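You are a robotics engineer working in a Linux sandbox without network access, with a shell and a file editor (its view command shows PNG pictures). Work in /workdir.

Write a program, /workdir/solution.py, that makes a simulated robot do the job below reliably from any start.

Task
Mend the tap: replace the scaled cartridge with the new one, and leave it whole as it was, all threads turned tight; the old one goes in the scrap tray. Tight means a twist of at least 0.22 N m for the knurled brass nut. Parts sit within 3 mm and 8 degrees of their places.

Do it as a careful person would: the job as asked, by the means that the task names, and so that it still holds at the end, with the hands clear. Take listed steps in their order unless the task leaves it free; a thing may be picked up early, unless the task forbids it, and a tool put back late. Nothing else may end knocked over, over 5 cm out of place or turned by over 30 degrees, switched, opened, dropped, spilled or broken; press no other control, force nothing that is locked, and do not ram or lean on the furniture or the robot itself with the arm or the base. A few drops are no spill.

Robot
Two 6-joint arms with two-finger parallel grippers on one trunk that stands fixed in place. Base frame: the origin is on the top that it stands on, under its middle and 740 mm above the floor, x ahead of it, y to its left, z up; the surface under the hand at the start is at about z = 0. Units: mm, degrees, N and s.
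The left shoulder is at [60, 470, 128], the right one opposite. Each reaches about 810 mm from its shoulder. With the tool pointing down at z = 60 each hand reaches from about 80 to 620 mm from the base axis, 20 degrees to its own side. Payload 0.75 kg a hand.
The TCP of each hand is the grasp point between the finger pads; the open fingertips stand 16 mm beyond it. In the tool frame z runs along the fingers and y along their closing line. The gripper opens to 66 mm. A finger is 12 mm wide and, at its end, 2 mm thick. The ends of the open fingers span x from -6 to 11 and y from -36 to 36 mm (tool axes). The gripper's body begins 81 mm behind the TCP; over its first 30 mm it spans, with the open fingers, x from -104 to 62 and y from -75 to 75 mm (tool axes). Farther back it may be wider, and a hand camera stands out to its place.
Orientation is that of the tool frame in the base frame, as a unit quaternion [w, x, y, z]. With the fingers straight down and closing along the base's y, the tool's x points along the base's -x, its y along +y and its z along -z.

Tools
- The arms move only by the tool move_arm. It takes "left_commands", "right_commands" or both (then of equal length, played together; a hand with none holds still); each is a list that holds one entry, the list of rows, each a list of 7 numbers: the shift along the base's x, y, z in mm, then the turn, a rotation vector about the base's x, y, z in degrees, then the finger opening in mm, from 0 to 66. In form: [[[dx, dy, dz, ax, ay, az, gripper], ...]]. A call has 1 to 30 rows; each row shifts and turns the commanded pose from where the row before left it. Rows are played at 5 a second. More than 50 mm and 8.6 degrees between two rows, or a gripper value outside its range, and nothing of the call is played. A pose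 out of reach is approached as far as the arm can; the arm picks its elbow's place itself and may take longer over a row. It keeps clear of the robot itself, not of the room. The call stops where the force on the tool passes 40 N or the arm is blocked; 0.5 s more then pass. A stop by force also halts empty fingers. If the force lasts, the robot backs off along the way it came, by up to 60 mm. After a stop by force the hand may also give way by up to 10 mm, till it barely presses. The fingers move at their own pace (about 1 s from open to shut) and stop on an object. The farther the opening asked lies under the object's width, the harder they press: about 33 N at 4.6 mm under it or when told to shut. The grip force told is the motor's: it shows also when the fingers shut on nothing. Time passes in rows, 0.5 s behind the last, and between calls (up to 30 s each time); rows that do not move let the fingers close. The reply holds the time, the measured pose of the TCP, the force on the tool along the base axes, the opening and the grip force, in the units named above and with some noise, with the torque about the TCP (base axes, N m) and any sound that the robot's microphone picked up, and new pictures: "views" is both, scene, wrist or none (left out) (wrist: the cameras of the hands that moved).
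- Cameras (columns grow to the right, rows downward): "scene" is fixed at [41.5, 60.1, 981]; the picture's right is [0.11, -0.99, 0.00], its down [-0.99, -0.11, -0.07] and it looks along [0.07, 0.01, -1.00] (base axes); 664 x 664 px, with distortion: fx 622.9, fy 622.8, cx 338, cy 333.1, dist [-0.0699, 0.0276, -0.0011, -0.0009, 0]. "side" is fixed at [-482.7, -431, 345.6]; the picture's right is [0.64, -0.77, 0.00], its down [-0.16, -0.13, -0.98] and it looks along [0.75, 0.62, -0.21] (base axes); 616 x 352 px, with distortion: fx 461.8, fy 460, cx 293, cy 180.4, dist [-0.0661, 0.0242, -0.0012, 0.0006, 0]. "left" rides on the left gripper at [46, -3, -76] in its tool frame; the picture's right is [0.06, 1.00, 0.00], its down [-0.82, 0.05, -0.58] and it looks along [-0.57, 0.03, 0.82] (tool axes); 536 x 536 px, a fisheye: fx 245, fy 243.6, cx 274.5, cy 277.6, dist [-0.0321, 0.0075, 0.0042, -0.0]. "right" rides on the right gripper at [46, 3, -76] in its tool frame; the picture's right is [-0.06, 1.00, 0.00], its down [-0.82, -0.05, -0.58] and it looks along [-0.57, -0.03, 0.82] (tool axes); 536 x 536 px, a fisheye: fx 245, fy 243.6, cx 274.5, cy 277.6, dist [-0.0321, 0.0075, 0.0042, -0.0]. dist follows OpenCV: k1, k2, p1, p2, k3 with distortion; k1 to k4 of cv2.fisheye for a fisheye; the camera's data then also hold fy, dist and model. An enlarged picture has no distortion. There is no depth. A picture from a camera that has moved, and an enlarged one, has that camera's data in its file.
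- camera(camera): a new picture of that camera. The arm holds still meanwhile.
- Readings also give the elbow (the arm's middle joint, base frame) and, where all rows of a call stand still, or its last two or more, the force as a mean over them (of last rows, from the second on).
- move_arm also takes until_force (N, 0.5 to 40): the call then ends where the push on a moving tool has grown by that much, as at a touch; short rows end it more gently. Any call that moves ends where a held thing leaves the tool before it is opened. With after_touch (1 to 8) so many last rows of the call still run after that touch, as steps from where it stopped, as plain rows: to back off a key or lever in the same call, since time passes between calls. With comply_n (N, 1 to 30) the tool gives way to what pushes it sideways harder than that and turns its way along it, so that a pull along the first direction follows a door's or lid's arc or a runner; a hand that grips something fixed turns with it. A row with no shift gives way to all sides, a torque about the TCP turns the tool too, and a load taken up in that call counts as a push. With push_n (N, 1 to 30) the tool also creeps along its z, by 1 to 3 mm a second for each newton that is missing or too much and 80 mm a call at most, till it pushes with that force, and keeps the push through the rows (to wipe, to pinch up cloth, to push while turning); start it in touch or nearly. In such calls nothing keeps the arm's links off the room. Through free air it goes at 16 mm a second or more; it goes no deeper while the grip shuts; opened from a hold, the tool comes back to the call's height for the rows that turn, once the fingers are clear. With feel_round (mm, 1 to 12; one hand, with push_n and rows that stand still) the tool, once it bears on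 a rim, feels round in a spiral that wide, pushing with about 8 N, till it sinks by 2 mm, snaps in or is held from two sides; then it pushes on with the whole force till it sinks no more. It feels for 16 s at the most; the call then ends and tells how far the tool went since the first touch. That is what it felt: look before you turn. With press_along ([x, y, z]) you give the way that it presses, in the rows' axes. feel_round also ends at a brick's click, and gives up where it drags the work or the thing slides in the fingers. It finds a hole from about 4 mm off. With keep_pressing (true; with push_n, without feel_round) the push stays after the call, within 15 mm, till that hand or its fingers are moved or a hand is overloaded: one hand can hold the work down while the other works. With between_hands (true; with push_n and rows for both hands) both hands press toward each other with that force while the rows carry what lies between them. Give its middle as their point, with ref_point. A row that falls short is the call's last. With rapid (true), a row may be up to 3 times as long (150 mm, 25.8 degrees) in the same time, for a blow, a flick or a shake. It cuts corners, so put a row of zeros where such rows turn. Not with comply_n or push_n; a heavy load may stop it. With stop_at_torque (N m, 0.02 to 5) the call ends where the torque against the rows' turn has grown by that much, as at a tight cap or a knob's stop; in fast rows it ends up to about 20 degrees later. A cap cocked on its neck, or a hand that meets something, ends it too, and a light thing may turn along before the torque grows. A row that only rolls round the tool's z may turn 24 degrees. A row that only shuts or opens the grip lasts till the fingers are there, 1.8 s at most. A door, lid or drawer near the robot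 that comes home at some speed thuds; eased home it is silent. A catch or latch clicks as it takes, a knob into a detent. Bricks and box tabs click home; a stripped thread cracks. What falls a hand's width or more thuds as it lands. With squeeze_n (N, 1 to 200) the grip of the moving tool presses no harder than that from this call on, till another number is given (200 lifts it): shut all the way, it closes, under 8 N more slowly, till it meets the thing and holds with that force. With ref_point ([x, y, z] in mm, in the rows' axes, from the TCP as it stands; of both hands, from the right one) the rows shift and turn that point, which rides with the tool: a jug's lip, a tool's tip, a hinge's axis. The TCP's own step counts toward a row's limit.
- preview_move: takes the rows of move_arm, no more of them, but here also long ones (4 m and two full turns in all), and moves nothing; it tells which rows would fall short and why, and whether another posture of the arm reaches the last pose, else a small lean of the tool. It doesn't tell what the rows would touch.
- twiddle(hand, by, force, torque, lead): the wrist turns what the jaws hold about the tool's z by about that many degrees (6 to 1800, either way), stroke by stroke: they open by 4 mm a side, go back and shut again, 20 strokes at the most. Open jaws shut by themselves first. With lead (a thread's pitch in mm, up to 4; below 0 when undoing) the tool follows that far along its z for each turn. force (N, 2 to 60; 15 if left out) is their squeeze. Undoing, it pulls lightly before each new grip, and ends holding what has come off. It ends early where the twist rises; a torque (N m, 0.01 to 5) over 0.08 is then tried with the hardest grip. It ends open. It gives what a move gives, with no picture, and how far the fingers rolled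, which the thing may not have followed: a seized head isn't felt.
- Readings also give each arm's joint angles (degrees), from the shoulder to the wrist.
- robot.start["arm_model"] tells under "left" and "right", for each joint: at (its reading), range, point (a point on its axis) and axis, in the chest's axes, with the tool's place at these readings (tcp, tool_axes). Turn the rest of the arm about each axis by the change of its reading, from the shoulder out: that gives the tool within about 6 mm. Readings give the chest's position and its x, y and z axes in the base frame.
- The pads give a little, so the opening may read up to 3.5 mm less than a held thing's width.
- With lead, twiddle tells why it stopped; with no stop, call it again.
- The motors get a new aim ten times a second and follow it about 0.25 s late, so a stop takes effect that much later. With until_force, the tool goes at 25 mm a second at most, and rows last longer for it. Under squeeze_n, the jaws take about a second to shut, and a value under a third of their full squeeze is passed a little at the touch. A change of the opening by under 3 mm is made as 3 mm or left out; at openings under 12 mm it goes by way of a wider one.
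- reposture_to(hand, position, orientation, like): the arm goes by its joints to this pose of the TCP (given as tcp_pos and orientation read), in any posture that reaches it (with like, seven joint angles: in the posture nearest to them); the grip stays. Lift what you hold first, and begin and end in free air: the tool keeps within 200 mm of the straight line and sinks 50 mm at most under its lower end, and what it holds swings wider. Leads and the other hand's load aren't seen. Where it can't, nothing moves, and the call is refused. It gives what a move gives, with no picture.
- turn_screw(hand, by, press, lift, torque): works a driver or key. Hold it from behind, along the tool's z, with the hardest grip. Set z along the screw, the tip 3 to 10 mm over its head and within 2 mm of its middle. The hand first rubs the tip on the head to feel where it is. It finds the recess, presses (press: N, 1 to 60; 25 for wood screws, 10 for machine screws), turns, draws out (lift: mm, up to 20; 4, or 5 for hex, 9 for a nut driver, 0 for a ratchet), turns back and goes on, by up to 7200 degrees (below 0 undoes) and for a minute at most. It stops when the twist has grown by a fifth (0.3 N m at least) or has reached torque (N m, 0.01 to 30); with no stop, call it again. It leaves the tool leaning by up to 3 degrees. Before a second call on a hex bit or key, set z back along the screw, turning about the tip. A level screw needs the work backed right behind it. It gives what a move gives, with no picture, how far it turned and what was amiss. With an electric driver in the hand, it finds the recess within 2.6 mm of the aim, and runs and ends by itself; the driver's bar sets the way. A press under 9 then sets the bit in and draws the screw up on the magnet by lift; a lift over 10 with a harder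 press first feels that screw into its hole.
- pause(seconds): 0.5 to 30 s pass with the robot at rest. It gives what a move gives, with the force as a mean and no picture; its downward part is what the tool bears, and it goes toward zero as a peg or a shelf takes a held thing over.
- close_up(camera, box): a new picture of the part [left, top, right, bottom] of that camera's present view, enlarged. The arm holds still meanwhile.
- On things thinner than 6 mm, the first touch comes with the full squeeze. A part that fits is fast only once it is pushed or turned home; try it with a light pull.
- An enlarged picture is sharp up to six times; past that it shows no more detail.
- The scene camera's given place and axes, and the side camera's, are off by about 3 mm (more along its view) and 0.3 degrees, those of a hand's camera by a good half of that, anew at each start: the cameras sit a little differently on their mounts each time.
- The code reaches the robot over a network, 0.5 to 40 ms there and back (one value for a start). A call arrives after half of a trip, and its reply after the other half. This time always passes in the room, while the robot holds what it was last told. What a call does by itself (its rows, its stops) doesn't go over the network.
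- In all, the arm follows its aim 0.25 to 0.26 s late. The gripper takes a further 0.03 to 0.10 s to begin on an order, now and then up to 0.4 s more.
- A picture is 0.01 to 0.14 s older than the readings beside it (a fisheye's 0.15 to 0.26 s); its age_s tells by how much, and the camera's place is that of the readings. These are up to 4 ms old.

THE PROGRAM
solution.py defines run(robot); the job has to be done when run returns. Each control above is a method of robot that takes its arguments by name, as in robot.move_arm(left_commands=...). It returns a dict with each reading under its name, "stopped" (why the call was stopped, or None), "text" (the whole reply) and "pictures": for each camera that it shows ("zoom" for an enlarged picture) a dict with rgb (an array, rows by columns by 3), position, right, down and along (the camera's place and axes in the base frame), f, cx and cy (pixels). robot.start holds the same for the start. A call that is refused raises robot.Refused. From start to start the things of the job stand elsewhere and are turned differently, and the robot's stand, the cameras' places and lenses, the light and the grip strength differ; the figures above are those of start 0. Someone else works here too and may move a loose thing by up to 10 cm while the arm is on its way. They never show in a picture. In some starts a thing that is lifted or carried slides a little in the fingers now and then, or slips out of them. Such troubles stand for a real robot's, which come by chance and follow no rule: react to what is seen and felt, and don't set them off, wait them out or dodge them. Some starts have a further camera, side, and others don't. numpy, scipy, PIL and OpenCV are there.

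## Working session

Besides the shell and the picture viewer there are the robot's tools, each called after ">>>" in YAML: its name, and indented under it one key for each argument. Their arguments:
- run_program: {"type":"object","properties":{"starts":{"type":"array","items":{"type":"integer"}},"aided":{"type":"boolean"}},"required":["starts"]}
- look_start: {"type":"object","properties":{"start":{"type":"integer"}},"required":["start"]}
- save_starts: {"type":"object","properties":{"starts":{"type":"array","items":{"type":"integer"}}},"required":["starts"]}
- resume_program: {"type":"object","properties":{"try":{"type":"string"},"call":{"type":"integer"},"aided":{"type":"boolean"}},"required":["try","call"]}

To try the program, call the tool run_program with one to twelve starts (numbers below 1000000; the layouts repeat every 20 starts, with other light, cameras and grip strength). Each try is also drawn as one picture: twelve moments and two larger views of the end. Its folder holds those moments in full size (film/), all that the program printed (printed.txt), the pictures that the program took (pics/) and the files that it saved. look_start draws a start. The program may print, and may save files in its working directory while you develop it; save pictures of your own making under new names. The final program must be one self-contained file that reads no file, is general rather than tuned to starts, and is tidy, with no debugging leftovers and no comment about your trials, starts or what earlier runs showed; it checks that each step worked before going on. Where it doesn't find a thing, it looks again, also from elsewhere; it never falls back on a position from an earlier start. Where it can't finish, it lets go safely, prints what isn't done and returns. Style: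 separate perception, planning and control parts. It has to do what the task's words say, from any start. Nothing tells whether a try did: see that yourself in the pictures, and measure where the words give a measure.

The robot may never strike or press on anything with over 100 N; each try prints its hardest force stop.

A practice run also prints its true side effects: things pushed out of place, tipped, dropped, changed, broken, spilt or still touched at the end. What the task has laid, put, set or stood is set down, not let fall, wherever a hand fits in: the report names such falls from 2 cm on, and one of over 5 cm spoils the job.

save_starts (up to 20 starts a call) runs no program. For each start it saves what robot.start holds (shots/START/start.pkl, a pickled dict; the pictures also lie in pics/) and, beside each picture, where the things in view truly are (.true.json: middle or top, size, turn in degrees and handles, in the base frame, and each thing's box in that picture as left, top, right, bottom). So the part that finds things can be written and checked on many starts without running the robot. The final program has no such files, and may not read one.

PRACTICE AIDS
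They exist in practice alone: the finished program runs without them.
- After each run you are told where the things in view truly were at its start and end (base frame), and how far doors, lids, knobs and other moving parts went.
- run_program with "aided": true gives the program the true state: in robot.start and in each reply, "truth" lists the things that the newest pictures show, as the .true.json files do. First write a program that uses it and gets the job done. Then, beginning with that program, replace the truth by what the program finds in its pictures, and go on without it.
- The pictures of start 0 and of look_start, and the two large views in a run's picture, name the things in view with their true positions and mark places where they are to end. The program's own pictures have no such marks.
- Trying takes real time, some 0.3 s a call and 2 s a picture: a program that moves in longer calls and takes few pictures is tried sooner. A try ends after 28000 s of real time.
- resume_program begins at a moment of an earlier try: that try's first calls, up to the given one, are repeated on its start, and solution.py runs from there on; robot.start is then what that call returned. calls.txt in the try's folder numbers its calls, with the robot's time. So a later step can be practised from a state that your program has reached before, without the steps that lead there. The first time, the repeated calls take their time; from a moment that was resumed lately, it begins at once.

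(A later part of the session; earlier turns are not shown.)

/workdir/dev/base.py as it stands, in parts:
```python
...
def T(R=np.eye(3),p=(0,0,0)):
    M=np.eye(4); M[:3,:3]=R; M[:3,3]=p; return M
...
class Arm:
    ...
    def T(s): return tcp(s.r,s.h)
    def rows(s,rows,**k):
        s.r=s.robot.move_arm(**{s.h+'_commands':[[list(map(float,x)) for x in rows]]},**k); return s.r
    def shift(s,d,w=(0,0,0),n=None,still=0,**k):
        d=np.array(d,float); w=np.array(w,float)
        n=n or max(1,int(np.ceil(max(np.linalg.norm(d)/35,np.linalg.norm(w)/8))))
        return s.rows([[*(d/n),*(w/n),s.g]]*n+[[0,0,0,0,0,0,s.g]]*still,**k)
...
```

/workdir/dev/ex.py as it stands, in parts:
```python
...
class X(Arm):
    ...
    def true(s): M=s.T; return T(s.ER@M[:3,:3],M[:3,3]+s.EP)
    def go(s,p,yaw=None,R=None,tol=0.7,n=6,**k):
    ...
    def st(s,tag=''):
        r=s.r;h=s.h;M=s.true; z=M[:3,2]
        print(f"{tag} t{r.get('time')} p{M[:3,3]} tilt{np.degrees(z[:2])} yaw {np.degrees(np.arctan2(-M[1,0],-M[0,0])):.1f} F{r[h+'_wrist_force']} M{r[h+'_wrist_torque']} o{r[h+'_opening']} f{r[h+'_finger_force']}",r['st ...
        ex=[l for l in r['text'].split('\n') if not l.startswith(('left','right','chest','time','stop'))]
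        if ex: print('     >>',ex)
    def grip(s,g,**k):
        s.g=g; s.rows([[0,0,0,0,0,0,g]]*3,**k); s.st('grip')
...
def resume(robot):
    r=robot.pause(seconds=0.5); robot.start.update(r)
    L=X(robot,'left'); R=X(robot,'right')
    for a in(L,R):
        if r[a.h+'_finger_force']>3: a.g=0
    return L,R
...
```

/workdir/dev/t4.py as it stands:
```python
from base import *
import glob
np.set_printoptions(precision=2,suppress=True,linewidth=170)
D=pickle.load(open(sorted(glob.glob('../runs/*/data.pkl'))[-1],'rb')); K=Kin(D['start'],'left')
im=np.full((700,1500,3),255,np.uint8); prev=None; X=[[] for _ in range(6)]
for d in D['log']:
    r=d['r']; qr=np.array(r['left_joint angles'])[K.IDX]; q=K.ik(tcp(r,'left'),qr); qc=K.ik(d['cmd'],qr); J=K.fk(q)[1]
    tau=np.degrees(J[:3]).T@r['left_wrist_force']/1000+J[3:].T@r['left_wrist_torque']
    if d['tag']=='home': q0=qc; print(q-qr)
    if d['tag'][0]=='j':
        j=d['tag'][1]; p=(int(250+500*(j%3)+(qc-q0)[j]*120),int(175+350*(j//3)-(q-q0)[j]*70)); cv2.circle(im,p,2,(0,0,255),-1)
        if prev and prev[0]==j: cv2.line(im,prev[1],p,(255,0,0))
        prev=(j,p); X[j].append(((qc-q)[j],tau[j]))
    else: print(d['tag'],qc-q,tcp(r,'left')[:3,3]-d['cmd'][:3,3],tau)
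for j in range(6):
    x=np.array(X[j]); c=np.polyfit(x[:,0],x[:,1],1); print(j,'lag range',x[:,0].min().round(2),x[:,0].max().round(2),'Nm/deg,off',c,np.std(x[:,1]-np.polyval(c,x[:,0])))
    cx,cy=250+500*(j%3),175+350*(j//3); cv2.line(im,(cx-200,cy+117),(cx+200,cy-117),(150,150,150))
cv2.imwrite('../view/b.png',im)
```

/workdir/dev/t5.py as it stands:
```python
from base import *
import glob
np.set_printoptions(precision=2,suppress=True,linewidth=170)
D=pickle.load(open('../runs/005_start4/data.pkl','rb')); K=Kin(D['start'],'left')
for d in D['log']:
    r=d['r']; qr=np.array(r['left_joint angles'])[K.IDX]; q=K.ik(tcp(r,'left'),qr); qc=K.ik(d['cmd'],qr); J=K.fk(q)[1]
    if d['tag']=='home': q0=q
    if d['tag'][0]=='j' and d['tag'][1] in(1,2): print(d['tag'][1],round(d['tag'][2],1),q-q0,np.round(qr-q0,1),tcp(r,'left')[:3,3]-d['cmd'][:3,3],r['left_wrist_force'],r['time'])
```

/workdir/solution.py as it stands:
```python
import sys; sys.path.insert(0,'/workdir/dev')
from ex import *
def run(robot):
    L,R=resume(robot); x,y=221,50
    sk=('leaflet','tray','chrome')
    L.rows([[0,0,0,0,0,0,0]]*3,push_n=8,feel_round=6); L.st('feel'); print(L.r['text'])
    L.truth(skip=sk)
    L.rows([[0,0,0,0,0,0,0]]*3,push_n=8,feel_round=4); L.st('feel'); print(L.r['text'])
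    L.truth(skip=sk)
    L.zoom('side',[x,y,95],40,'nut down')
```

```bash
cd /workdir; cat runs/005_start4/solution.py; cd dev; sed -i "s#sorted(glob.glob('../runs/\*/data.pkl'))\[-1\]#'../runs/005_start4/data.pkl'#" t4.py; python t4.py; python t5.py | head -70
```

```text
import sys; sys.path.insert(0,'/workdir/dev')
from base import *
def run(robot):
    L=Arm(robot,'left'); R=Arm(robot,'right'); K=Kin(robot.start,'left')
    R.shift([-60,-200,30]); log=[]
    def rec(tag): log.append(dict(tag=tag,cmd=L.cmd.copy(),r={k:v for k,v in L.r.items() if k not in('pictures','truth')}))
    L.to(T(DOWN,[250,200,260])); M0=T(rz(60)@DOWN,[221,50,210]); L.to(M0,still=3); rec('home')
    q0=K.ik(M0,np.array(L.r['left_joint angles'])[K.IDX])
    for j in range(6):
        for a in list(np.arange(.2,1.7,.2))+list(np.arange(1.4,-1.7,-.2))+list(np.arange(-1.4,0.1,.2)):
            q=q0.copy(); q[j]+=a; L.to(K.fk(q)[0],still=2); rec(('j',j,a))
    rng=np.random.default_rng(0)
    for i in range(8):
        L.to(T(p=rng.normal(0,10,3))@M0); L.to(M0,still=2); rec(('before',i))
        n=(14,28)[i%2]; amp=np.array([1,1.5,-1.5,1,1,1]); rows=[]; prev=M0
        for k in range(n+1):
            w=(1-k/n)*([1,1,-1,-1][k%4] if i<4 else [1,-1][k%2])
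            M=K.fk(q0+amp*w)[0]; rows.append([*(M[:3,3]-prev[:3,3]),*logr(M[:3,:3]@prev[:3,:3].T),66]); prev=M
        L.rows(rows); rec(('dither',i))
        L.r=robot.pause(seconds=3); rec(('pause',i))
    pickle.dump(dict(log=log,start=robot.start),open('data.pkl','wb'))
[-0.05  0.01 -0.    0.02  0.08 -0.11]
home [-0.42 -0.19 -0.01  1.21 -0.92 -0.1 ] [-0.2  3.1 -1.5] [-0.74  0.74  2.13 -0.35  1.33 -0.07]
('before', 0) [-0.55 -0.79  0.99  1.15 -0.97 -0.23] [ 0. -1. -1.] [-0.02 -0.71 -1.4  -0.03 -0.75 -0.02]
('dither', 0) [-0.7  -0.94  1.08  1.19 -1.38 -0.37] [-1.3 -0.5 -1.7] [-0.26 -0.03 -0.56 -0.1  -0.42 -0.01]
('pause', 0) [-0.7  -0.92  1.03  1.19 -1.35 -0.37] [-1.3 -0.4 -1.8] [ 0.17 -0.43 -0.84  0.09 -0.43 -0.  ]
('before', 1) [-0.67 -1.53  1.36  1.13 -1.41 -0.35] [-0.7 -2.  -4.9] [-0.33  0.01 -1.74 -0.12 -1.43  0.03]
('dither', 1) [-0.49 -0.99  1.07  1.34 -1.12 -0.31] [ 1.1 -0.6 -2.1] [ 0.21 -0.37 -0.72  0.07 -0.43 -0.01]
('pause', 1) [-0.5  -0.93  0.96  1.34 -1.07 -0.33] [ 0.9 -0.4 -2.2] [-0.05  0.3  -0.52 -0.04 -0.66 -0.02]
('before', 2) [-0.33 -0.52  0.47  1.44 -1.12 -0.14] [ 1.7  2.4 -1.5] [-0.2   0.99  2.11 -0.11  1.15 -0.07]
('dither', 2) [-0.66 -1.21  0.84  1.28 -1.01 -0.34] [-0.4 -1.1 -5. ] [ 0.34 -0.27 -1.05  0.19 -0.74 -0.  ]
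('pause', 2) [-0.66 -1.17  0.82  1.28 -1.03 -0.33] [-0.4 -0.9 -4.8] [ 0.13 -0.22 -1.12  0.11 -0.81  0.05]
('before', 3) [-0.9  -1.21  1.03  1.29 -1.09 -0.73] [-2.  -2.1 -4.1] [-0.39 -0.13 -0.98 -0.16 -0.73  0.03]
('dither', 3) [-0.56 -1.    0.79  1.21 -0.92 -0.34] [ 0.1 -0.8 -3.7] [-0.29 -0.39 -1.36 -0.18 -0.89 -0.  ]
('pause', 3) [-0.55 -1.02  0.8   1.19 -1.02 -0.33] [ 0.  -0.5 -3.8] [ 0.15 -0.82 -1.64 -0.   -0.9  -0.01]
('before', 4) [-0.5  -0.22 -0.02  1.11 -0.75 -0.44] [-0.9  2.2 -1.8] [-0.04  0.55  1.99  0.01  1.3   0.06]
('dither', 4) [-0.56 -1.01  0.93  1.28 -1.3  -0.64] [ 0.   0.1 -3. ] [-0.02  0.31  0.68 -0.04  0.41 -0.03]
('pause', 4) [-0.58 -0.94  0.87  1.3  -1.19 -0.6 ] [ 0.   0.  -2.8] [ 0.02  0.24  0.32 -0.03  0.15  0.01]
('before', 5) [-0.93 -1.04  0.98  1.29 -1.21 -1.01] [-2.5 -1.4 -3. ] [ 0.23  0.56  0.39  0.11 -0.05  0.06]
('dither', 5) [-0.6  -1.23  0.84  1.34 -1.34 -0.42] [-0.1  0.2 -5.2] [-0.15  0.76  0.65 -0.03  0.11 -0.  ]
('pause', 5) [-0.62 -1.19  0.91  1.36 -1.34 -0.45] [-0.2  0.  -4.5] [-0.25  0.37  0.34 -0.1   0.07 -0.01]
('before', 6) [-0.45 -0.42  0.43  1.44 -1.18 -0.27] [ 0.6  2.5 -0.9] [-0.27  0.47  1.86 -0.11  1.3  -0.04]
('dither', 6) [-0.74 -1.16  0.9   1.36 -1.37 -0.41] [-1.1 -0.2 -4.3] [0.12 0.29 0.3  0.06 0.09 0.04]
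('pause', 6) [-0.68 -1.18  0.99  1.24 -1.41 -0.35] [-1.  -0.3 -4. ] [-0.26  0.73  0.1  -0.06 -0.29  0.02]
('before', 7) [-0.45 -1.92  1.46  1.32 -1.39 -0.27] [ 1.9 -2.  -7.4] [ 0.06 -0.3  -2.03  0.01 -1.53 -0.05]
('dither', 7) [-0.64 -1.21  0.93  1.26 -1.21 -0.47] [-0.4 -0.7 -4.6] [ 0.04  0.12  0.22 -0.03  0.08 -0.01]
('pause', 7) [-0.64 -1.22  1.02  1.26 -1.29 -0.47] [-0.4 -0.7 -4.2] [ 0.22  0.66  0.09  0.05 -0.32  0.02]
0 lag range -0.98 -0.14 Nm/deg,off [-0.34 -0.17] 0.2046505236721025
1 lag range -1.91 -0.07 Nm/deg,off [-0.28 -0.21] 0.3617287011133069
2 lag range 0.37 1.43 Nm/deg,off [-1.53  1.56] 0.8510441415854558
3 lag range 0.84 1.65 Nm/deg,off [-0.03  0.04] 0.10253912540615677
4 lag range -1.73 -0.65 Nm/deg,off [-1.47 -1.9 ] 0.2695193208330527
5 lag range -1.19 -0.0 Nm/deg,off [-0.11 -0.06] 0.030787512581267502
1 0.2 [-0.15  0.41 -0.86 -0.07  0.01  0.51] [-0.1  0.4 -0.9 -0.   0.   0.4] [2.2  0.77 1.37] [0.7, -1.7, 1.2] 42.6
1 0.4 [-0.12  0.46 -0.92 -0.04  0.24  0.38] [-0.1  0.4 -0.8 -0.   0.1  0.4] [1.6  1.42 2.84] [0.2, 0.9, -0.2] 43.7
1 0.6 [-0.07  0.47 -0.87 -0.05  0.06  0.44] [-0.   0.5 -0.8 -0.  -0.1  0.4] [1.3  1.08 4.01] [0.1, 0.5, 1.2] 44.9
1 0.8 [-0.09  0.99 -0.8   0.    0.51  0.32] [-0.   1.1 -0.8 -0.   0.5  0.4] [0.81 2.33 1.19] [-1.5, 4.6, -1.2] 46.0
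1 1.0 [-0.01  1.   -0.79 -0.13  0.4   0.39] [-0.   1.1 -0.9 -0.   0.4  0.4] [0.71 2.17 2.66] [-1.1, 3.2, 0.4] 47.1
1 1.2 [-0.04  1.13 -0.83 -0.05  0.06  0.37] [-0.   1.1 -0.8 -0.   0.   0.3] [1.12 1.01 3.34] [0.9, -1.2, 1.4] 48.2
1 1.4 [-0.04  1.71 -0.82 -0.02  0.4   0.38] [-0.   1.7 -0.8 -0.   0.4  0.3] [0.73 1.65 0.41] [-0.7, 2.5, -1.0] 49.3
1 1.6 [-0.01  1.6  -0.65 -0.07 -0.    0.41] [-0.   1.8 -0.8 -0.   0.1  0.4] [0.84 1.18 1.89] [0.5, 1.7, 0.5] 50.5
1 1.4 [-0.02  1.73 -0.81  0.    0.48  0.39] [-0.   1.8 -0.8 -0.   0.5  0.4] [0.43 1.85 0.21] [-1.1, 4.9, -2.0] 51.6
1 1.2 [ 0.03  1.76 -0.86 -0.11  0.52  0.44] [-0.   1.8 -0.9 -0.   0.5  0.4] [ 0.52  1.51 -1.36] [-0.4, 3.5, -1.5] 52.7
1 1.0 [-0.05  1.69 -0.78  0.06  0.13  0.37] [-0.   1.8 -0.9 -0.   0.1  0.4] [ 1.01  0.37 -2.84] [1.5, -2.7, 0.7] 53.8
1 0.8 [-0.03  1.7  -0.8   0.06  0.14  0.39] [-0.   1.8 -0.9 -0.   0.1  0.4] [ 1.01  0.03 -4.41] [0.8, -1.5, -0.9] 55.0
1 0.6 [ 0.01  1.69 -0.78 -0.01  0.38  0.43] [-0.   1.8 -0.9 -0.   0.4  0.4] [ 0.7   0.58 -5.99] [0.4, -0.5, -0.6] 56.1
1 0.4 [ 0.    1.66 -1.02 -0.01  0.65  0.41] [ 0.1  1.7 -1.1 -0.   0.7  0.4] [ 0.8   0.52 -6.06] [0.0, 1.1, -1.7] 57.2
1 0.2 [ 0.04  1.63 -1.18 -0.01  0.14  0.45] [ 0.1  1.7 -1.2 -0.   0.1  0.4] [ 1.4  -1.93 -6.63] [3.1, -6.4, 1.3] 58.3
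1 0.0 [ 0.06  1.59 -1.19 -0.09  0.43  0.47] [ 0.1  1.6 -1.2 -0.   0.4  0.4] [ 1.2 -1.2 -7.8] [1.9, -3.3, -0.2] 59.4
1 -0.2 [ 0.05  1.52 -1.16 -0.07  0.58  0.45] [ 0.1  1.6 -1.2 -0.   0.6  0.4] [ 1.1  -0.77 -8.97] [1.8, -3.9, -0.8] 60.5
1 -0.4 [ 0.01  0.95 -1.11  0.    0.16  0.42] [ 0.1  1.  -1.2 -0.   0.2  0.4] [ 1.41 -1.55 -6.34] [2.7, -5.7, 1.1] 61.7
1 -0.6 [-0.    0.94 -1.12  0.04  0.42  0.41] [ 0.1  1.  -1.2 -0.   0.4  0.4] [ 1.22 -1.03 -7.7 ] [2.7, -3.0, 0.0] 62.8
1 -0.8 [ 0.04  0.49 -1.03  0.02 -0.04  0.45] [ 0.1  0.6 -1.1 -0.   0.1  0.4] [ 1.33 -2.01 -6.27] [2.4, -6.8, 2.3] 63.9
1 -1.0 [ 0.01  0.44 -1.11  0.02  0.09  0.42] [ 0.1  0.5 -1.1 -0.   0.1  0.4] [ 1.54 -2.   -7.04] [2.1, -6.3, 1.6] 65.0
1 -1.2 [ 0.05  0.4  -1.07 -0.03  0.44  0.39] [ 0.1  0.5 -1.1 -0.   0.4  0.4] [ 1.05 -1.   -8.5 ] [1.1, -2.2, -1.0] 66.2
1 -1.4 [ 0.   -0.11 -0.87  0.04 -0.18  0.35] [ 0.1 -0.1 -0.9  0.1 -0.2  0.4] [ 1.57 -2.   -7.06] [2.8, -6.6, 3.5] 67.3
1 -1.6 [ 0.05 -0.27 -0.77 -0.05  0.01  0.39] [ 0.1 -0.2 -0.9  0.1  0.   0.4] [ 1.18 -1.2  -7.92] [1.3, -4.9, -0.3] 68.4
1 -1.4 [ 0.01 -0.3  -0.75  0.04 -0.12  0.36] [ 0.1 -0.2 -0.9  0.1 -0.1  0.4] [ 1.17 -1.2  -6.26] [2.3, -5.1, 1.0] 69.5
1 -1.2 [ 0.08 -0.31 -0.74 -0.02  0.25  0.42] [ 0.1 -0.2 -0.9 -0.   0.3  0.4] [ 0.25  0.2  -4.6 ] [-0.1, 1.6, -1.4] 70.6
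1 -1.0 [ 0.02 -0.26 -0.83  0.08  0.15  0.37] [ 0.1 -0.2 -0.9 -0.   0.2  0.4] [ 0.54 -0.1  -3.04] [0.9, -2.3, 0.5] 71.8
1 -0.8 [ 0.02 -0.26 -0.83  0.08  0.15  0.37] [ 0.1 -0.2 -0.9 -0.   0.2  0.4] [ 0.43  0.19 -1.47] [-0.1, 0.3, -0.1] 72.9
1 -0.6 [ 0.06 -0.26 -0.82  0.    0.39  0.4 ] [ 0.1 -0.2 -0.9 -0.   0.5  0.4] [0.02 1.27 0.1 ] [-1.7, 4.6, -2.1] 74.0
1 -0.4 [ 0.01 -0.26 -0.84  0.1   0.28  0.35] [ 0.1 -0.2 -0.9 -0.   0.3  0.4] [0.11 1.15 1.76] [-0.8, 3.0, 0.1] 75.1
1 -0.2 [ 0.11 -0.25 -0.83 -0.05  0.05  0.45] [ 0.1 -0.2 -0.9 -0.   0.1  0.4] [0.   0.63 3.23] [-0.2, -0.1, 1.0] 76.2
1 -0.0 [ 0.09  0.18 -0.86 -0.19  0.26  0.48] [ 0.1  0.2 -0.9 -0.2  0.3  0.4] [0.5 1.1 1.6] [-0.1, 3.4, -0.2] 77.4
2 0.2 [ 0.08  0.19 -0.65 -0.18  0.03  0.42] [ 0.1  0.2 -0.7 -0.2  0.   0.4] [0.83 0.4  1.45] [-0.1, -0.2, 1.1] 78.5
2 0.4 [ 0.13  0.21 -0.66 -0.28  0.16  0.52] [ 0.1  0.2 -0.7 -0.2  0.1  0.4] [0.86 0.09 2.39] [-0.6, 1.1, 0.9] 79.6
2 0.6 [ 0.07  0.25 -0.42  0.14  0.27  0.49] [ 0.1  0.3 -0.4  0.1  0.2  0.4] [-0.2   0.18  1.83] [-0.6, 1.5, 0.1] 80.7
2 0.8 [ 0.07  0.25 -0.34  0.14  0.19  0.49] [ 0.1  0.3 -0.3  0.1  0.1  0.4] [ 0.03 -0.43  2.47] [0.8, -2.2, 2.3] 81.8
2 1.0 [ 0.12  0.26 -0.26 -0.16  0.39  0.52] [ 0.1  0.3 -0.3 -0.1  0.4  0.4] [0.57 0.05 3.1 ] [-0.6, 0.9, 0.5] 83.0
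2 1.2 [ 0.13  0.26  0.03 -0.16  0.09  0.53] [ 0.1  0.3 -0.1 -0.1  0.1  0.4] [ 0.81 -0.67  2.54] [1.1, -2.1, 2.1] 84.1
2 1.4 [ 0.07  0.33  0.03 -0.03  0.12  0.48] [ 0.1  0.3  0.  -0.1  0.1  0.4] [ 1.05 -1.29  3.07] [0.3, -2.2, 2.2] 85.2
2 1.6 [ 0.11  0.24  0.34 -0.07  0.36  0.52] [ 0.1  0.3  0.2 -0.   0.4  0.4] [ 0.39 -0.12  3.2 ] [0.0, 1.2, 0.5] 86.3
2 1.4 [ 0.08  0.47  0.32 -0.01  0.5   0.34] [ 0.1  0.6  0.2 -0.   0.5  0.4] [0.15 0.61 0.57] [-1.1, 2.2, -1.1] 87.5
2 1.2 [ 0.09  0.49  0.28 -0.01  0.51  0.34] [ 0.2  0.6  0.2 -0.   0.5  0.4] [-0.09  1.13 -0.46] [-2.3, 4.4, -2.1] 88.6
2 1.0 [ 0.12  0.65 -0.3  -0.01  0.94  0.52] [ 0.2  0.7 -0.4 -0.   0.9  0.4] [-0.33  1.05  0.3 ] [-0.1, 3.1, -1.5] 89.7
2 0.8 [ 0.11  0.7  -0.34 -0.03  0.12  0.52] [ 0.2  0.7 -0.4 -0.   0.1  0.4] [ 0.63 -1.13 -1.03] [1.8, -4.6, 1.8] 90.8
2 0.6 [ 0.11  0.67 -0.27 -0.03  0.08  0.53] [ 0.2  0.7 -0.4 -0.   0.1  0.4] [ 0.3  -0.42 -2.17] [-0.1, -1.3, -0.3] 91.9
2 0.4 [ 0.13  0.68 -0.32 -0.1   0.37  0.54] [ 0.2  0.7 -0.4 -0.   0.4  0.4] [-0.14  0.99 -3.01] [-0.9, 2.6, -1.2] 93.1
2 0.2 [ 0.12  0.58 -0.18 -0.05 -0.03  0.54] [ 0.2  0.7 -0.4 -0.   0.1  0.4] [-0.17  0.8  -4.05] [0.5, -1.5, -1.2] 94.2
2 0.0 [ 0.13  0.61 -0.4  -0.05  0.15  0.54] [ 0.2  0.7 -0.6 -0.   0.2  0.4] [-0.4  1.3 -4.2] [-1.2, 4.0, -2.4] 95.3
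2 -0.2 [ 0.15  0.63 -0.96 -0.09  0.47  0.55] [ 0.2  0.7 -1.  -0.   0.5  0.4] [-0.43  1.2  -2.45] [-1.6, 4.8, -2.9] 96.4
2 -0.4 [ 0.14  0.66 -1.   -0.05  0.01  0.49] [ 0.2  0.7 -1.1 -0.   0.   0.4] [-0.06  0.1  -3.6 ] [1.5, -1.3, -0.9] 97.5
2 -0.6 [ 0.14  0.69 -1.49 -0.05  0.46  0.48] [ 0.2  0.7 -1.5 -0.   0.4  0.4] [-0.29  0.69 -2.35] [-2.5, 4.3, -2.8] 98.7
2 -0.8 [ 0.14  0.64 -1.63 -0.05  0.66  0.47] [ 0.2  0.7 -1.7 -0.   0.7  0.4] [-0.61  1.58 -2.2 ] [-2.3, 5.0, -3.0] 99.8
2 -1.0 [ 0.16  0.72 -1.76 -0.09  0.48  0.49] [ 0.2  0.7 -1.8 -0.   0.4  0.4] [-0.44  1.06 -3.26] [-0.6, 1.9, -1.2] 100.9
2 -1.2 [ 0.15  0.61 -2.06 -0.03  0.53  0.48] [ 0.2  0.7 -2.2 -0.   0.6  0.4] [-0.56  1.05 -1.92] [-1.6, 5.3, -2.6] 102.0
2 -1.4 [ 0.1   0.69 -2.19  0.02  0.23  0.44] [ 0.2  0.7 -2.2 -0.   0.2  0.4] [-0.08  0.23 -2.88] [0.2, 0.3, 0.5] 103.2
2 -1.6 [ 0.1   0.71 -2.24  0.02  0.26  0.44] [ 0.2  0.7 -2.2 -0.   0.2  0.4] [-0.3   0.7  -3.84] [-1.3, 0.0, -1.8] 104.3
2 -1.4 [ 0.1   0.71 -2.26  0.02  0.28  0.44] [ 0.2  0.7 -2.3 -0.   0.2  0.4] [-0.08  0.13 -2.68] [-0.6, -0.6, -0.1] 105.4
2 -1.2 [ 0.1   0.71 -2.26  0.02  0.28  0.44] [ 0.2  0.7 -2.3 -0.   0.2  0.4] [ 0.14 -0.45 -1.62] [1.5, -1.2, 0.5] 106.5
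2 -1.0 [ 0.11  0.68 -1.81  0.04 -0.04  0.45] [ 0.2  0.7 -1.8 -0.  -0.1  0.4] [ 0.16 -0.74 -2.76] [0.6, -2.2, 0.8] 107.6
2 -0.8 [ 0.11  0.55 -1.34  0.06 -0.26  0.46] [ 0.2  0.7 -1.5 -0.  -0.1  0.4] [-0.01 -0.52 -3.1 ] [1.0, -2.1, -0.2] 108.8
2 -0.6 [ 0.15  0.58 -1.38 -0.22  0.14  0.48] [ 0.2  0.7 -1.5 -0.2  0.2  0.4] [ 0.41  0.29 -2.05] [-0.5, 0.8, -1.1] 109.9
2 -0.4 [ 0.12  0.66 -1.48 -0.13  0.03  0.46] [ 0.2  0.7 -1.5 -0.2  0.   0.4] [ 0.84 -1.1  -1.1 ] [1.6, -2.1, 1.7] 111.0
2 -0.2 [ 0.14  0.63 -1.42  0.12  0.08  0.49] [ 0.2  0.7 -1.5  0.1  0.1  0.4] [-0.03 -1.7  -0.15] [1.1, -3.4, 2.3] 112.1
2 -0.0 [ 0.17  0.66 -1.44  0.04  0.32  0.41] [ 0.2  0.7 -1.5  0.1  0.3  0.4] [ 0.  -1.6  0.8] [0.7, -1.9, 1.5] 113.2
```

View /workdir/view/b.png

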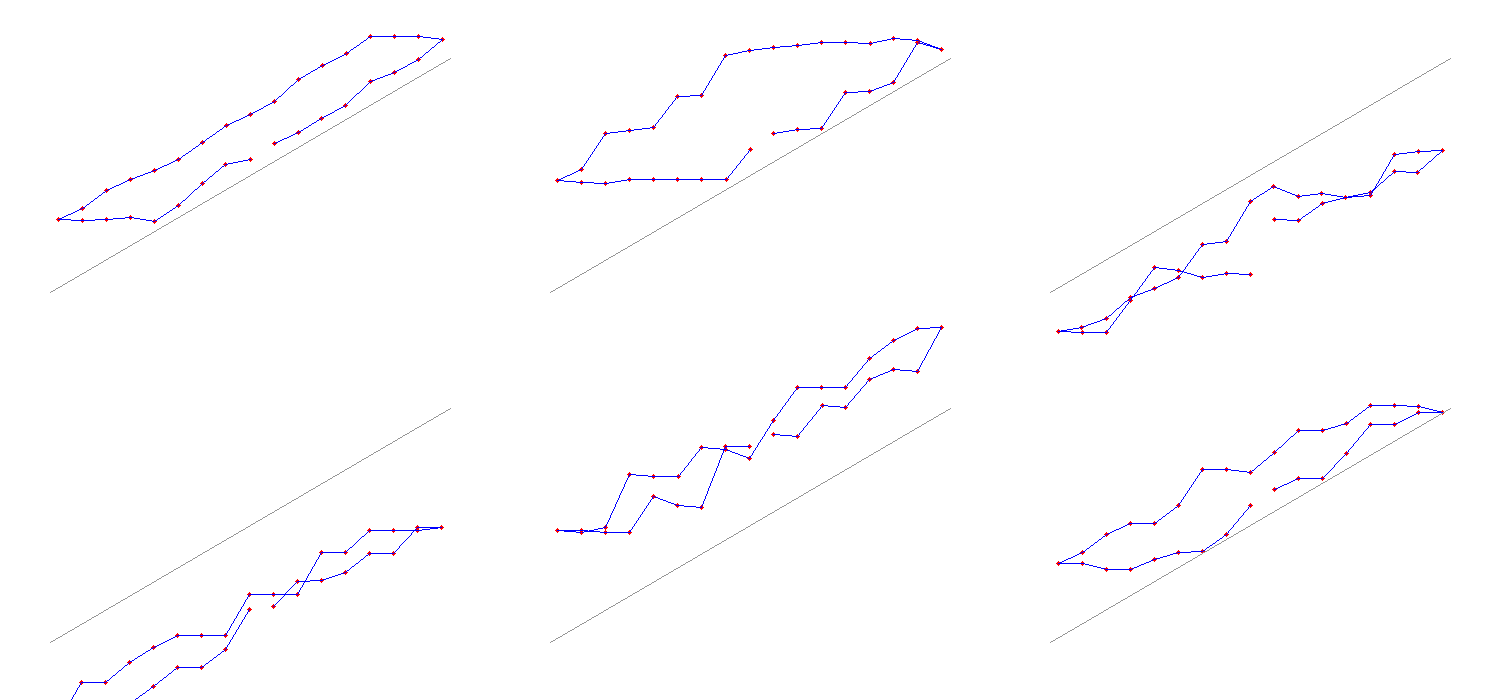

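```bash
cd /workdir; cat > solution.py <<'EOF'
import sys; sys.path.insert(0,'/workdir/dev')
from ex import *
def get(robot,name):
    for t in robot.camera(camera='side')['truth']:
        if name in t['name'] and 'centre' in t: return t
def pr(robot,name):
    t=get(robot,name); print('    T',name,t and (t['centre'],t['yaw'],t['tilt'],t['foot_top_z'])); return t
def circle(L,r,turns=1,n=8,**k):
    a=np.linspace(0,2*np.pi*turns,n*turns+1); P=np.r_[[[0,0]],r*np.c_[np.cos(a),np.sin(a)],[[0,0]]]
    L.rows([[*d,0,0,0,0,L.g] for d in np.diff(P,axis=0)],**k); L.st('circle')
def run(robot):
    L,R=resume(robot); x,y=221,50
    L.shift([0,0,8]); t=pr(robot,'nut'); off=np.array(t['centre'])[:2]-L.true[:2,3]; print(off)
    L.go([x-off[0],y-off[1],128],85); pr(robot,'nut')
    L.shift([0,0,-30],n=12,until_force=6); L.st('down'); pr(robot,'nut')
    for i in range(2):
        circle(L,3,push_n=3); pr(robot,'nut')
    for i in range(5):
        L.shift([0,0,0],[0,0,-30],n=2,push_n=4); L.st('turn'); pr(robot,'nut')
    L.grip(56); L.st('open'); pr(robot,'nut')
    for s in range(9):
        L.go([x,y,102],90,n=3); L.grip(0)
        L.shift([0,0,-.5],[0,0,-180],n=12,stop_at_torque=0.3); L.st('turn'); pr(robot,'nut')
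        stop=L.r['stopped']
        L.grip(56)
        if stop: break
        L.shift([0,0,0],[0,0,180],n=8)
EOF
```

```text
(no output)
```

>>> resume_program:
  try: "runs/013_start4"
  call: 335
  aided: true

```text
start 4: the program ran to its end; ended at 739 s after 65 calls; force stops 0; side effects: none; picture: runs/015_start4/film.png
truly, at the start (base frame, mm): cartridge middle [280.0, -47.0, 43.0], turned -145.0 degrees; chrome dome cover middle [221.0, 50.0, 87.0], turned -180.0 degrees; chrome tap lever middle [221.0, 82.0, 135.0], turned -180.0 degrees; scrap tray top [211.0, -273.0, 4.0], turned -92.0 degrees; tap leaflet middle [439.0, 258.0, 133.0], turned -83.0 degrees; scrap tray middle [211.0, -273.0, 15.0], turned -92.0 degrees
truly, at the end (base frame, mm): cartridge middle [280.0, -47.0, 43.0], turned -145.0 degrees; red clamp ring middle [221.0, 51.0, 94.0], turned -177.0 degrees; knurled brass nut middle [221.0, 50.0, 88.0], turned -145.0 degrees; chrome dome cover middle [108.0, 68.0, 29.0], turned 180.0 degrees; chrome tap lever middle [109.0, 182.0, 18.0], turned 174.0 degrees; scaled cartridge middle [221.0, 49.0, 91.0], turned 180.0 degrees; scrap tray top [211.0, -273.0, 4.0], turned -92.0 degrees; tap leaflet middle [439.0, 258.0, 133.0], turned -83.0 degrees; scrap tray middle [211.0, -273.0, 15.0], turned -92.0 degrees
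4 p[221.   50.1 101. ] tilt[-0.14 -0.15] yaw 90.1 F[0.9, -6.0, -0.2] M[0.01, 0.11, 0.06] o45.4 f26.8 
turn t701.3 p[220.9  49.8 100.8] tilt[2.21 0.88] yaw -89.1 F[2.3, -7.7, 1.0] M[0.03, 0.66, 0.13] o45.5 f27.6 
    T nut ([221.0, 50.0, 90.0], 90.0, 0, [74.0, 106.0])
grip t703.5 p[220.8  49.9 100.8] tilt[2.21 0.71] yaw -89.4 F[0.0, -1.6, 0.6] M[0.08, 0.04, 0.01] o55.4 f0.0 
go(2) t708.4 p[221.   50.8 101.8] tilt[-0.14  0.01] yaw 90.3 F[0.7, -2.4, -0.9] M[-0.03, -0.04, 0.05] o55.4 f0.1 
grip t709.7 p[221.1  50.9 101.9] tilt[-0.06 -0.07] yaw 90.3 F[1.3, -2.7, -0.3] M[-0.03, 0.26, -0.03] o45.4 f26.8 
turn t712.6 p[220.9  49.1 101.7] tilt[2.28 0.63] yaw -88.7 F[3.2, -8.0, 1.4] M[-0.02, 0.79, 0.1] o45.5 f27.0 
    T nut ([221.0, 50.0, 89.0], -90.0, 0, [73.0, 105.0])
grip t714.8 p[220.8  49.1 101.6] tilt[2.29 0.63] yaw -89.0 F[1.1, -0.8, 0.6] M[0.09, 0.0, 0.01] o55.6 f0.1 
go(1) t717.9 p[220.7  49.4 102.2] tilt[0.18 0.01] yaw 90.3 F[1.9, -5.5, -0.9] M[-0.07, 0.0, -0.06] o55.6 f0.2 
grip t719.2 p[221.   49.9 102.2] tilt[ 0.02 -0.32] yaw 90.6 F[1.8, -5.1, 0.0] M[0.03, 0.01, -0.09] o45.4 f27.2 
turn t722.1 p[220.7  50.2 102.1] tilt[2.19 0.88] yaw -88.2 F[2.5, -7.3, 0.7] M[0.02, 0.76, 0.13] o45.5 f26.9 
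    T nut ([221.0, 50.0, 89.0], 91.0, 0, [73.0, 105.0])
grip t724.3 p[220.7  50.2 102.1] tilt[2.2  0.88] yaw -88.6 F[0.1, -2.0, -1.2] M[0.06, -0.02, 0.03] o55.4 f0.1 
go(0) t726.4 p[221.3  50.  101.5] tilt[ 0.02 -0.15] yaw 90.1 F[2.3, -6.6, -0.4] M[0.01, 0.05, -0.04] o55.4 f0.1 
grip t727.7 p[221.2  50.4 101.4] tilt[ 0.1  -0.24] yaw 90.7 F[0.6, -3.3, -0.9] M[-0.04, 0.02, 0.01] o45.4 f27.0 
turn t730.8 p[220.9  50.1 101.4] tilt[2.11 0.8 ] yaw -88.2 F[1.8, -7.9, -0.6] M[0.03, 0.85, 0.09] o45.5 f27.0 
    T nut ([221.0, 50.0, 88.0], -88.0, 0, [72.0, 104.0])
grip t733.0 p[220.9  50.1 101.4] tilt[2.19 0.88] yaw -88.2 F[0.1, -0.5, 0.5] M[0.09, -0.03, -0.01] o55.4 f0.0 
go(0) t735.1 p[221.1  49.8 101.8] tilt[0.02 0.02] yaw 89.8 F[2.4, -6.3, -0.3] M[0.06, 0.05, -0.03] o55.4 f0.1 
grip t736.4 p[221.   49.5 102.2] tilt[ 0.1  -0.07] yaw 90.3 F[0.1, -2.9, -0.5] M[-0.15, -0.25, -0.08] o45.4 f27.2 
turn t738.0 p[218.7  48.4 102.6] tilt[-0.05  0.2 ] yaw 33.8 F[0.8, -2.5, 2.2] M[0.06, 0.08, -0.4] o45.5 f25.2 stopped in row 6 (left hand): the torque grew by the amount asked; the commanded pose is now the measured one
    T nut ([221.0, 50.0, 88.0], -145.0, 0, [72.0, 104.0])
grip t739.3 p[219.   48.1 102.5] tilt[-0.06  0.18] yaw 34.9 F[0.4, -3.6, 1.4] M[0.04, 0.02, -0.05] o55.4 f0.0
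```

```bash
cd /workdir; cat runs/015_start4/printed.txt | grep -v ">>" | cut -c1-260
```

```text
    T nut ([220.0, 47.0, 118.0], -125.0, 1, [101.0, 134.0])
[-0.7 -3.1]
go(4) t665.1 p[221.5  53.5 127.5] tilt[0.   0.19] yaw 85.0 F[3.0, -7.3, -0.2] M[0.07, 0.05, -0.02] o45.2 f26.6 
    T nut ([221.0, 50.0, 114.0], -125.0, 0, [98.0, 131.0])
down t668.0 p[221.3  54.6 107.7] tilt[ 0.42 -0.97] yaw 85.0 F[-0.1, -1.2, 0.4] M[0.06, 0.03, 0.01] o45.2 f26.3 
    T nut ([221.0, 51.0, 95.0], -125.0, 1, [78.0, 111.0])
circle t670.6 p[221.   53.5 104.8] tilt[ 0.4  -1.46] yaw 85.0 F[-0.6, -3.0, 9.7] M[0.25, 0.04, 0.08] o45.2 f26.7 
    T nut ([221.0, 50.0, 92.0], -125.0, 0, [76.0, 108.0])
circle t673.1 p[221.   53.5 104.7] tilt[ 0.38 -1.62] yaw 84.9 F[-0.2, -1.4, 10.4] M[0.33, 0.2, -0.02] o45.2 f26.7 
    T nut ([221.0, 50.0, 92.0], -125.0, 0, [76.0, 108.0])
turn t674.1 p[222.8  53.1 104.5] tilt[ 0.39 -1.3 ] yaw 55.9 F[0.1, -0.3, -0.1] M[-0.13, 0.21, 0.08] o45.4 f26.9 
    T nut ([221.0, 50.0, 92.0], -154.0, 0, [76.0, 108.0])
turn t675.0 p[223.8  51.7 104.4] tilt[ 0.62 -1.18] yaw 25.9 F[2.5, -4.9, 4.9] M[0.4, 0.41, 0.12] o45.4 f26.6 
    T nut ([221.0, 50.0, 92.0], 176.0, 0, [76.0, 108.0])
turn t675.9 p[224.2  50.3 104.4] tilt[ 1.34 -1.2 ] yaw -3.8 F[2.3, -3.4, 2.5] M[-0.64, 0.04, 0.09] o45.4 f26.2 
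    T nut ([221.0, 50.0, 92.0], 146.0, 0, [76.0, 108.0])
turn t676.9 p[223.5  48.6 104.4] tilt[ 2.   -1.34] yaw -33.8 F[2.2, -7.5, 6.3] M[-0.5, 0.51, 0.13] o45.4 f26.8 
    T nut ([221.0, 50.0, 92.0], 116.0, 0, [76.0, 108.0])
turn t677.8 p[222.2  47.5 103.9] tilt[ 2.29 -1.26] yaw -64.0 F[2.3, -10.0, 8.3] M[-0.32, 0.72, 0.13] o45.4 f26.0 
    T nut ([221.0, 50.0, 92.0], 86.0, 0, [75.0, 108.0])
grip t679.2 p[222.6  54.9  98.7] tilt[2.68 0.4 ] yaw -64.6 F[-0.1, -0.4, 1.7] M[-0.09, 0.01, 0.01] o56.3 f0.1 
open t679.2 p[222.6  54.9  98.7] tilt[2.68 0.4 ] yaw -64.6 F[-0.1, -0.4, 1.7] M[-0.09, 0.01, 0.01] o56.3 f0.1 
    T nut ([221.0, 50.0, 92.0], 85.0, 0, [76.0, 108.0])
go(2) t685.8 p[218.1  50.3 104.4] tilt[ 0.59 -0.23] yaw 89.8 F[-3.4, 4.9, -0.9] M[0.0, -0.03, -0.05] o56.3 f0.2 
grip t687.1 p[220.6  50.7 104.3] tilt[ 0.51 -0.32] yaw 90.1 F[-1.9, 5.0, 0.2] M[-0.06, -0.11, -0.04] o45.5 f26.8 
turn t690.0 p[220.8  49.1 104. ] tilt[2.04 0.39] yaw -89.2 F[0.3, -2.8, 4.6] M[-0.06, 0.48, 0.11] o45.5 f26.9 
    T nut ([221.0, 50.0, 91.0], -91.0, 0, [75.0, 107.0])
grip t692.2 p[220.8  49.2 104. ] tilt[2.05 0.39] yaw -89.4 F[1.2, -1.4, 1.1] M[0.05, 0.01, 0.05] o55.6 f0.2 
go(2) t697.1 p[221.  50. 101.] tilt[ 0.02 -0.15] yaw 90.1 F[2.2, -6.0, -0.7] M[0.07, 0.02, 0.07] o55.6 f0.1 
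grip t698.4 p[221.   50.1 101. ] tilt[-0.14 -0.15] yaw 90.1 F[0.9, -6.0, -0.2] M[0.01, 0.11, 0.06] o45.4 f26.8 
turn t701.3 p[220.9  49.8 100.8] tilt[2.21 0.88] yaw -89.1 F[2.3, -7.7, 1.0] M[0.03, 0.66, 0.13] o45.5 f27.6 
    T nut ([221.0, 50.0, 90.0], 90.0, 0, [74.0, 106.0])
grip t703.5 p[220.8  49.9 100.8] tilt[2.21 0.71] yaw -89.4 F[0.0, -1.6, 0.6] M[0.08, 0.04, 0.01] o55.4 f0.0 
go(2) t708.4 p[221.   50.8 101.8] tilt[-0.14  0.01] yaw 90.3 F[0.7, -2.4, -0.9] M[-0.03, -0.04, 0.05] o55.4 f0.1 
grip t709.7 p[221.1  50.9 101.9] tilt[-0.06 -0.07] yaw 90.3 F[1.3, -2.7, -0.3] M[-0.03, 0.26, -0.03] o45.4 f26.8 
turn t712.6 p[220.9  49.1 101.7] tilt[2.28 0.63] yaw -88.7 F[3.2, -8.0, 1.4] M[-0.02, 0.79, 0.1] o45.5 f27.0 
    T nut ([221.0, 50.0, 89.0], -90.0, 0, [73.0, 105.0])
grip t714.8 p[220.8  49.1 101.6] tilt[2.29 0.63] yaw -89.0 F[1.1, -0.8, 0.6] M[0.09, 0.0, 0.01] o55.6 f0.1 
go(1) t717.9 p[220.7  49.4 102.2] tilt[0.18 0.01] yaw 90.3 F[1.9, -5.5, -0.9] M[-0.07, 0.0, -0.06] o55.6 f0.2 
grip t719.2 p[221.   49.9 102.2] tilt[ 0.02 -0.32] yaw 90.6 F[1.8, -5.1, 0.0] M[0.03, 0.01, -0.09] o45.4 f27.2 
turn t722.1 p[220.7  50.2 102.1] tilt[2.19 0.88] yaw -88.2 F[2.5, -7.3, 0.7] M[0.02, 0.76, 0.13] o45.5 f26.9 
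    T nut ([221.0, 50.0, 89.0], 91.0, 0, [73.0, 105.0])
grip t724.3 p[220.7  50.2 102.1] tilt[2.2  0.88] yaw -88.6 F[0.1, -2.0, -1.2] M[0.06, -0.02, 0.03] o55.4 f0.1 
go(0) t726.4 p[221.3  50.  101.5] tilt[ 0.02 -0.15] yaw 90.1 F[2.3, -6.6, -0.4] M[0.01, 0.05, -0.04] o55.4 f0.1 
grip t727.7 p[221.2  50.4 101.4] tilt[ 0.1  -0.24] yaw 90.7 F[0.6, -3.3, -0.9] M[-0.04, 0.02, 0.01] o45.4 f27.0 
turn t730.8 p[220.9  50.1 101.4] tilt[2.11 0.8 ] yaw -88.2 F[1.8, -7.9, -0.6] M[0.03, 0.85, 0.09] o45.5 f27.0 
    T nut ([221.0, 50.0, 88.0], -88.0, 0, [72.0, 104.0])
grip t733.0 p[220.9  50.1 101.4] tilt[2.19 0.88] yaw -88.2 F[0.1, -0.5, 0.5] M[0.09, -0.03, -0.01] o55.4 f0.0 
go(0) t735.1 p[221.1  49.8 101.8] tilt[0.02 0.02] yaw 89.8 F[2.4, -6.3, -0.3] M[0.06, 0.05, -0.03] o55.4 f0.1 
grip t736.4 p[221.   49.5 102.2] tilt[ 0.1  -0.07] yaw 90.3 F[0.1, -2.9, -0.5] M[-0.15, -0.25, -0.08] o45.4 f27.2 
turn t738.0 p[218.7  48.4 102.6] tilt[-0.05  0.2 ] yaw 33.8 F[0.8, -2.5, 2.2] M[0.06, 0.08, -0.4] o45.5 f25.2 stopped in row 6 (left hand): the torque grew by the amount asked; the commanded pose is now the measured one
    T nut ([221.0, 50.0, 88.0], -145.0, 0, [72.0, 104.0])
grip t739.3 p[219.   48.1 102.5] tilt[-0.06  0.18] yaw 34.9 F[0.4, -3.6, 1.4] M[0.04, 0.02, -0.05] o55.4 f0.0 
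```

```bash
cd /workdir; grep "736.4" runs/015_start4/calls.txt; cat > solution.py <<'EOF'
import sys; sys.path.insert(0,'/workdir/dev')
from ex import *
def get(robot,name):
    for t in robot.camera(camera='side')['truth']:
        if name in t['name'] and 'centre' in t: return t
def pr(robot,name):
    t=get(robot,name); print('    T',name,t and (t['centre'],t['yaw'],t['tilt'],t['foot_top_z'])); return t
def run(robot):
    L,R=resume(robot); x,y=221,50
    ax=L.T[:3,2]
    for i in range(45):
        L.shift([0,0,0],ax*3,n=1,still=2); 
        t=get(robot,'nut') if i%3==0 else None
        M=L.true; print(i*3+3,round(np.degrees(np.arctan2(-M[1,0],-M[0,0])),1),L.r['left_wrist_torque'],t and t['yaw'],L.r['stopped'],[l for l in L.r['text'].split('\n') if 'heard' in l])
EOF
```

```text
397 736.4 s move_arm
```

>>> resume_program:
  try: "runs/015_start4"
  call: 397
  aided: true

```text
start 4: the program ran to its end; ended at 792 s after 61 calls; force stops 0; side effects: tap nut is still touched; picture: runs/016_start4/film.png
truly, at the start (base frame, mm): cartridge middle [280.0, -47.0, 43.0], turned -145.0 degrees; chrome dome cover middle [221.0, 50.0, 87.0], turned -180.0 degrees; chrome tap lever middle [221.0, 82.0, 135.0], turned -180.0 degrees; scrap tray top [211.0, -273.0, 4.0], turned -92.0 degrees; tap leaflet middle [439.0, 258.0, 133.0], turned -83.0 degrees; scrap tray middle [211.0, -273.0, 15.0], turned -92.0 degrees
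truly, at the end (base frame, mm): cartridge middle [280.0, -47.0, 43.0], turned -145.0 degrees; red clamp ring middle [221.0, 51.0, 94.0], turned -178.0 degrees; knurled brass nut middle [221.0, 50.0, 88.0], turned -147.0 degrees; chrome dome cover middle [108.0, 68.0, 29.0], turned 180.0 degrees; chrome tap lever middle [109.0, 182.0, 18.0], turned 174.0 degrees; scaled cartridge middle [221.0, 49.0, 91.0], turned 180.0 degrees; scrap tray top [211.0, -273.0, 4.0], turned -92.0 degrees; tap leaflet middle [439.0, 258.0, 133.0], turned -83.0 degrees; scrap tray middle [211.0, -273.0, 15.0], turned -92.0 degrees
3 87.6 [0.07, -0.28, 0.07] -91.0 None []
6 84.8 [0.1, -0.41, 0.06] None None []
9 81.8 [0.11, -0.37, 0.06] None None []
12 78.8 [0.07, -0.25, 0.07] -100.0 None []
15 75.7 [0.09, -0.25, 0.07] None None []
18 73.0 [-0.01, -0.39, 0.09] None None []
21 69.9 [0.08, -0.33, 0.1] -109.0 None []
24 66.9 [-0.06, -0.27, 0.09] None None []
27 63.8 [0.05, -0.29, 0.06] None None []
30 61.0 [0.15, 0.12, 0.04] -118.0 None []
33 57.9 [0.03, -0.07, 0.12] None None []
36 54.7 [-0.28, -0.38, 0.15] None None []
39 52.3 [0.23, 0.09, 0.18] -126.0 None []
42 49.6 [0.23, 0.11, 0.26] None None []
45 46.3 [-0.21, -0.23, 0.32] None None []
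48 43.7 [0.06, -0.09, 0.38] -135.0 None []
51 41.1 [-0.06, -0.03, 0.54] None None []
54 38.2 [-0.07, -0.04, 0.66] None None []
57 35.6 [-0.12, 0.01, 0.67] -141.0 None []
60 32.2 [-0.32, -0.09, 0.62] None None []
63 29.5 [-0.37, -0.17, 0.7] None None []
66 26.2 [-0.46, -0.16, 0.64] -142.0 None []
69 22.2 [-0.34, -0.08, 0.21] None None []
72 19.1 [-0.31, -0.09, 0.26] None None []
75 16.1 [-0.36, -0.07, 0.36] -142.0 None []
78 13.5 [-0.45, 0.0, 0.54] None None []
81 10.4 [-0.39, -0.04, 0.52] None None []
84 7.2 [-0.32, 0.03, 0.6] -142.0 None []
87 5.1 [-0.3, -0.07, 0.88] None None []
90 2.3 [-0.24, -0.01, 0.99] None None []
93 -3.3 [-0.21, 0.07, -0.03] -147.0 None []
96 -5.9 [-0.17, 0.02, 0.13] None None []
99 -8.6 [-0.26, 0.1, 0.3] None None []
102 -11.2 [-0.35, 0.07, 0.56] -147.0 None []
105 -14.3 [-0.11, -0.05, 0.48] None None []
108 -17.8 [-0.18, 0.06, 0.24] None None []
111 -20.3 [-0.26, 0.06, 0.4] -147.0 None []
114 -23.3 [-0.05, 0.01, 0.49] None None []
117 -26.4 [-0.31, 0.1, 0.51] None None []
120 -29.3 [-0.12, 0.05, 0.53] -147.0 None []
123 -32.4 [-0.17, -0.02, 0.52] None None []
126 -34.1 [-0.27, 0.01, 0.92] None None []
129 -38.1 [-0.28, -0.12, 0.63] -147.0 None []
132 -40.6 [-0.13, -0.1, 0.75] None None []
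135 -43.4 [-0.25, -0.1, 0.74] None None []
```

```bash
cd /workdir; cat runs/016_start4/printed.txt | cut -c1-200
```

```text
3 87.6 [0.07, -0.28, 0.07] -91.0 None []
6 84.8 [0.1, -0.41, 0.06] None None []
9 81.8 [0.11, -0.37, 0.06] None None []
12 78.8 [0.07, -0.25, 0.07] -100.0 None []
15 75.7 [0.09, -0.25, 0.07] None None []
18 73.0 [-0.01, -0.39, 0.09] None None []
21 69.9 [0.08, -0.33, 0.1] -109.0 None []
24 66.9 [-0.06, -0.27, 0.09] None None []
27 63.8 [0.05, -0.29, 0.06] None None []
30 61.0 [0.15, 0.12, 0.04] -118.0 None []
33 57.9 [0.03, -0.07, 0.12] None None []
36 54.7 [-0.28, -0.38, 0.15] None None []
39 52.3 [0.23, 0.09, 0.18] -126.0 None []
42 49.6 [0.23, 0.11, 0.26] None None []
45 46.3 [-0.21, -0.23, 0.32] None None []
48 43.7 [0.06, -0.09, 0.38] -135.0 None []
51 41.1 [-0.06, -0.03, 0.54] None None []
54 38.2 [-0.07, -0.04, 0.66] None None []
57 35.6 [-0.12, 0.01, 0.67] -141.0 None []
60 32.2 [-0.32, -0.09, 0.62] None None []
63 29.5 [-0.37, -0.17, 0.7] None None []
66 26.2 [-0.46, -0.16, 0.64] -142.0 None []
69 22.2 [-0.34, -0.08, 0.21] None None []
72 19.1 [-0.31, -0.09, 0.26] None None []
75 16.1 [-0.36, -0.07, 0.36] -142.0 None []
78 13.5 [-0.45, 0.0, 0.54] None None []
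81 10.4 [-0.39, -0.04, 0.52] None None []
84 7.2 [-0.32, 0.03, 0.6] -142.0 None []
87 5.1 [-0.3, -0.07, 0.88] None None []
90 2.3 [-0.24, -0.01, 0.99] None None []
93 -3.3 [-0.21, 0.07, -0.03] -147.0 None []
96 -5.9 [-0.17, 0.02, 0.13] None None []
99 -8.6 [-0.26, 0.1, 0.3] None None []
102 -11.2 [-0.35, 0.07, 0.56] -147.0 None []
105 -14.3 [-0.11, -0.05, 0.48] None None []
108 -17.8 [-0.18, 0.06, 0.24] None None []
111 -20.3 [-0.26, 0.06, 0.4] -147.0 None []
114 -23.3 [-0.05, 0.01, 0.49] None None []
117 -26.4 [-0.31, 0.1, 0.51] None None []
120 -29.3 [-0.12, 0.05, 0.53] -147.0 None []
123 -32.4 [-0.17, -0.02, 0.52] None None []
126 -34.1 [-0.27, 0.01, 0.92] None None []
129 -38.1 [-0.28, -0.12, 0.63] -147.0 None []
132 -40.6 [-0.13, -0.1, 0.75] None None []
135 -43.4 [-0.25, -0.1, 0.74] None None []
```

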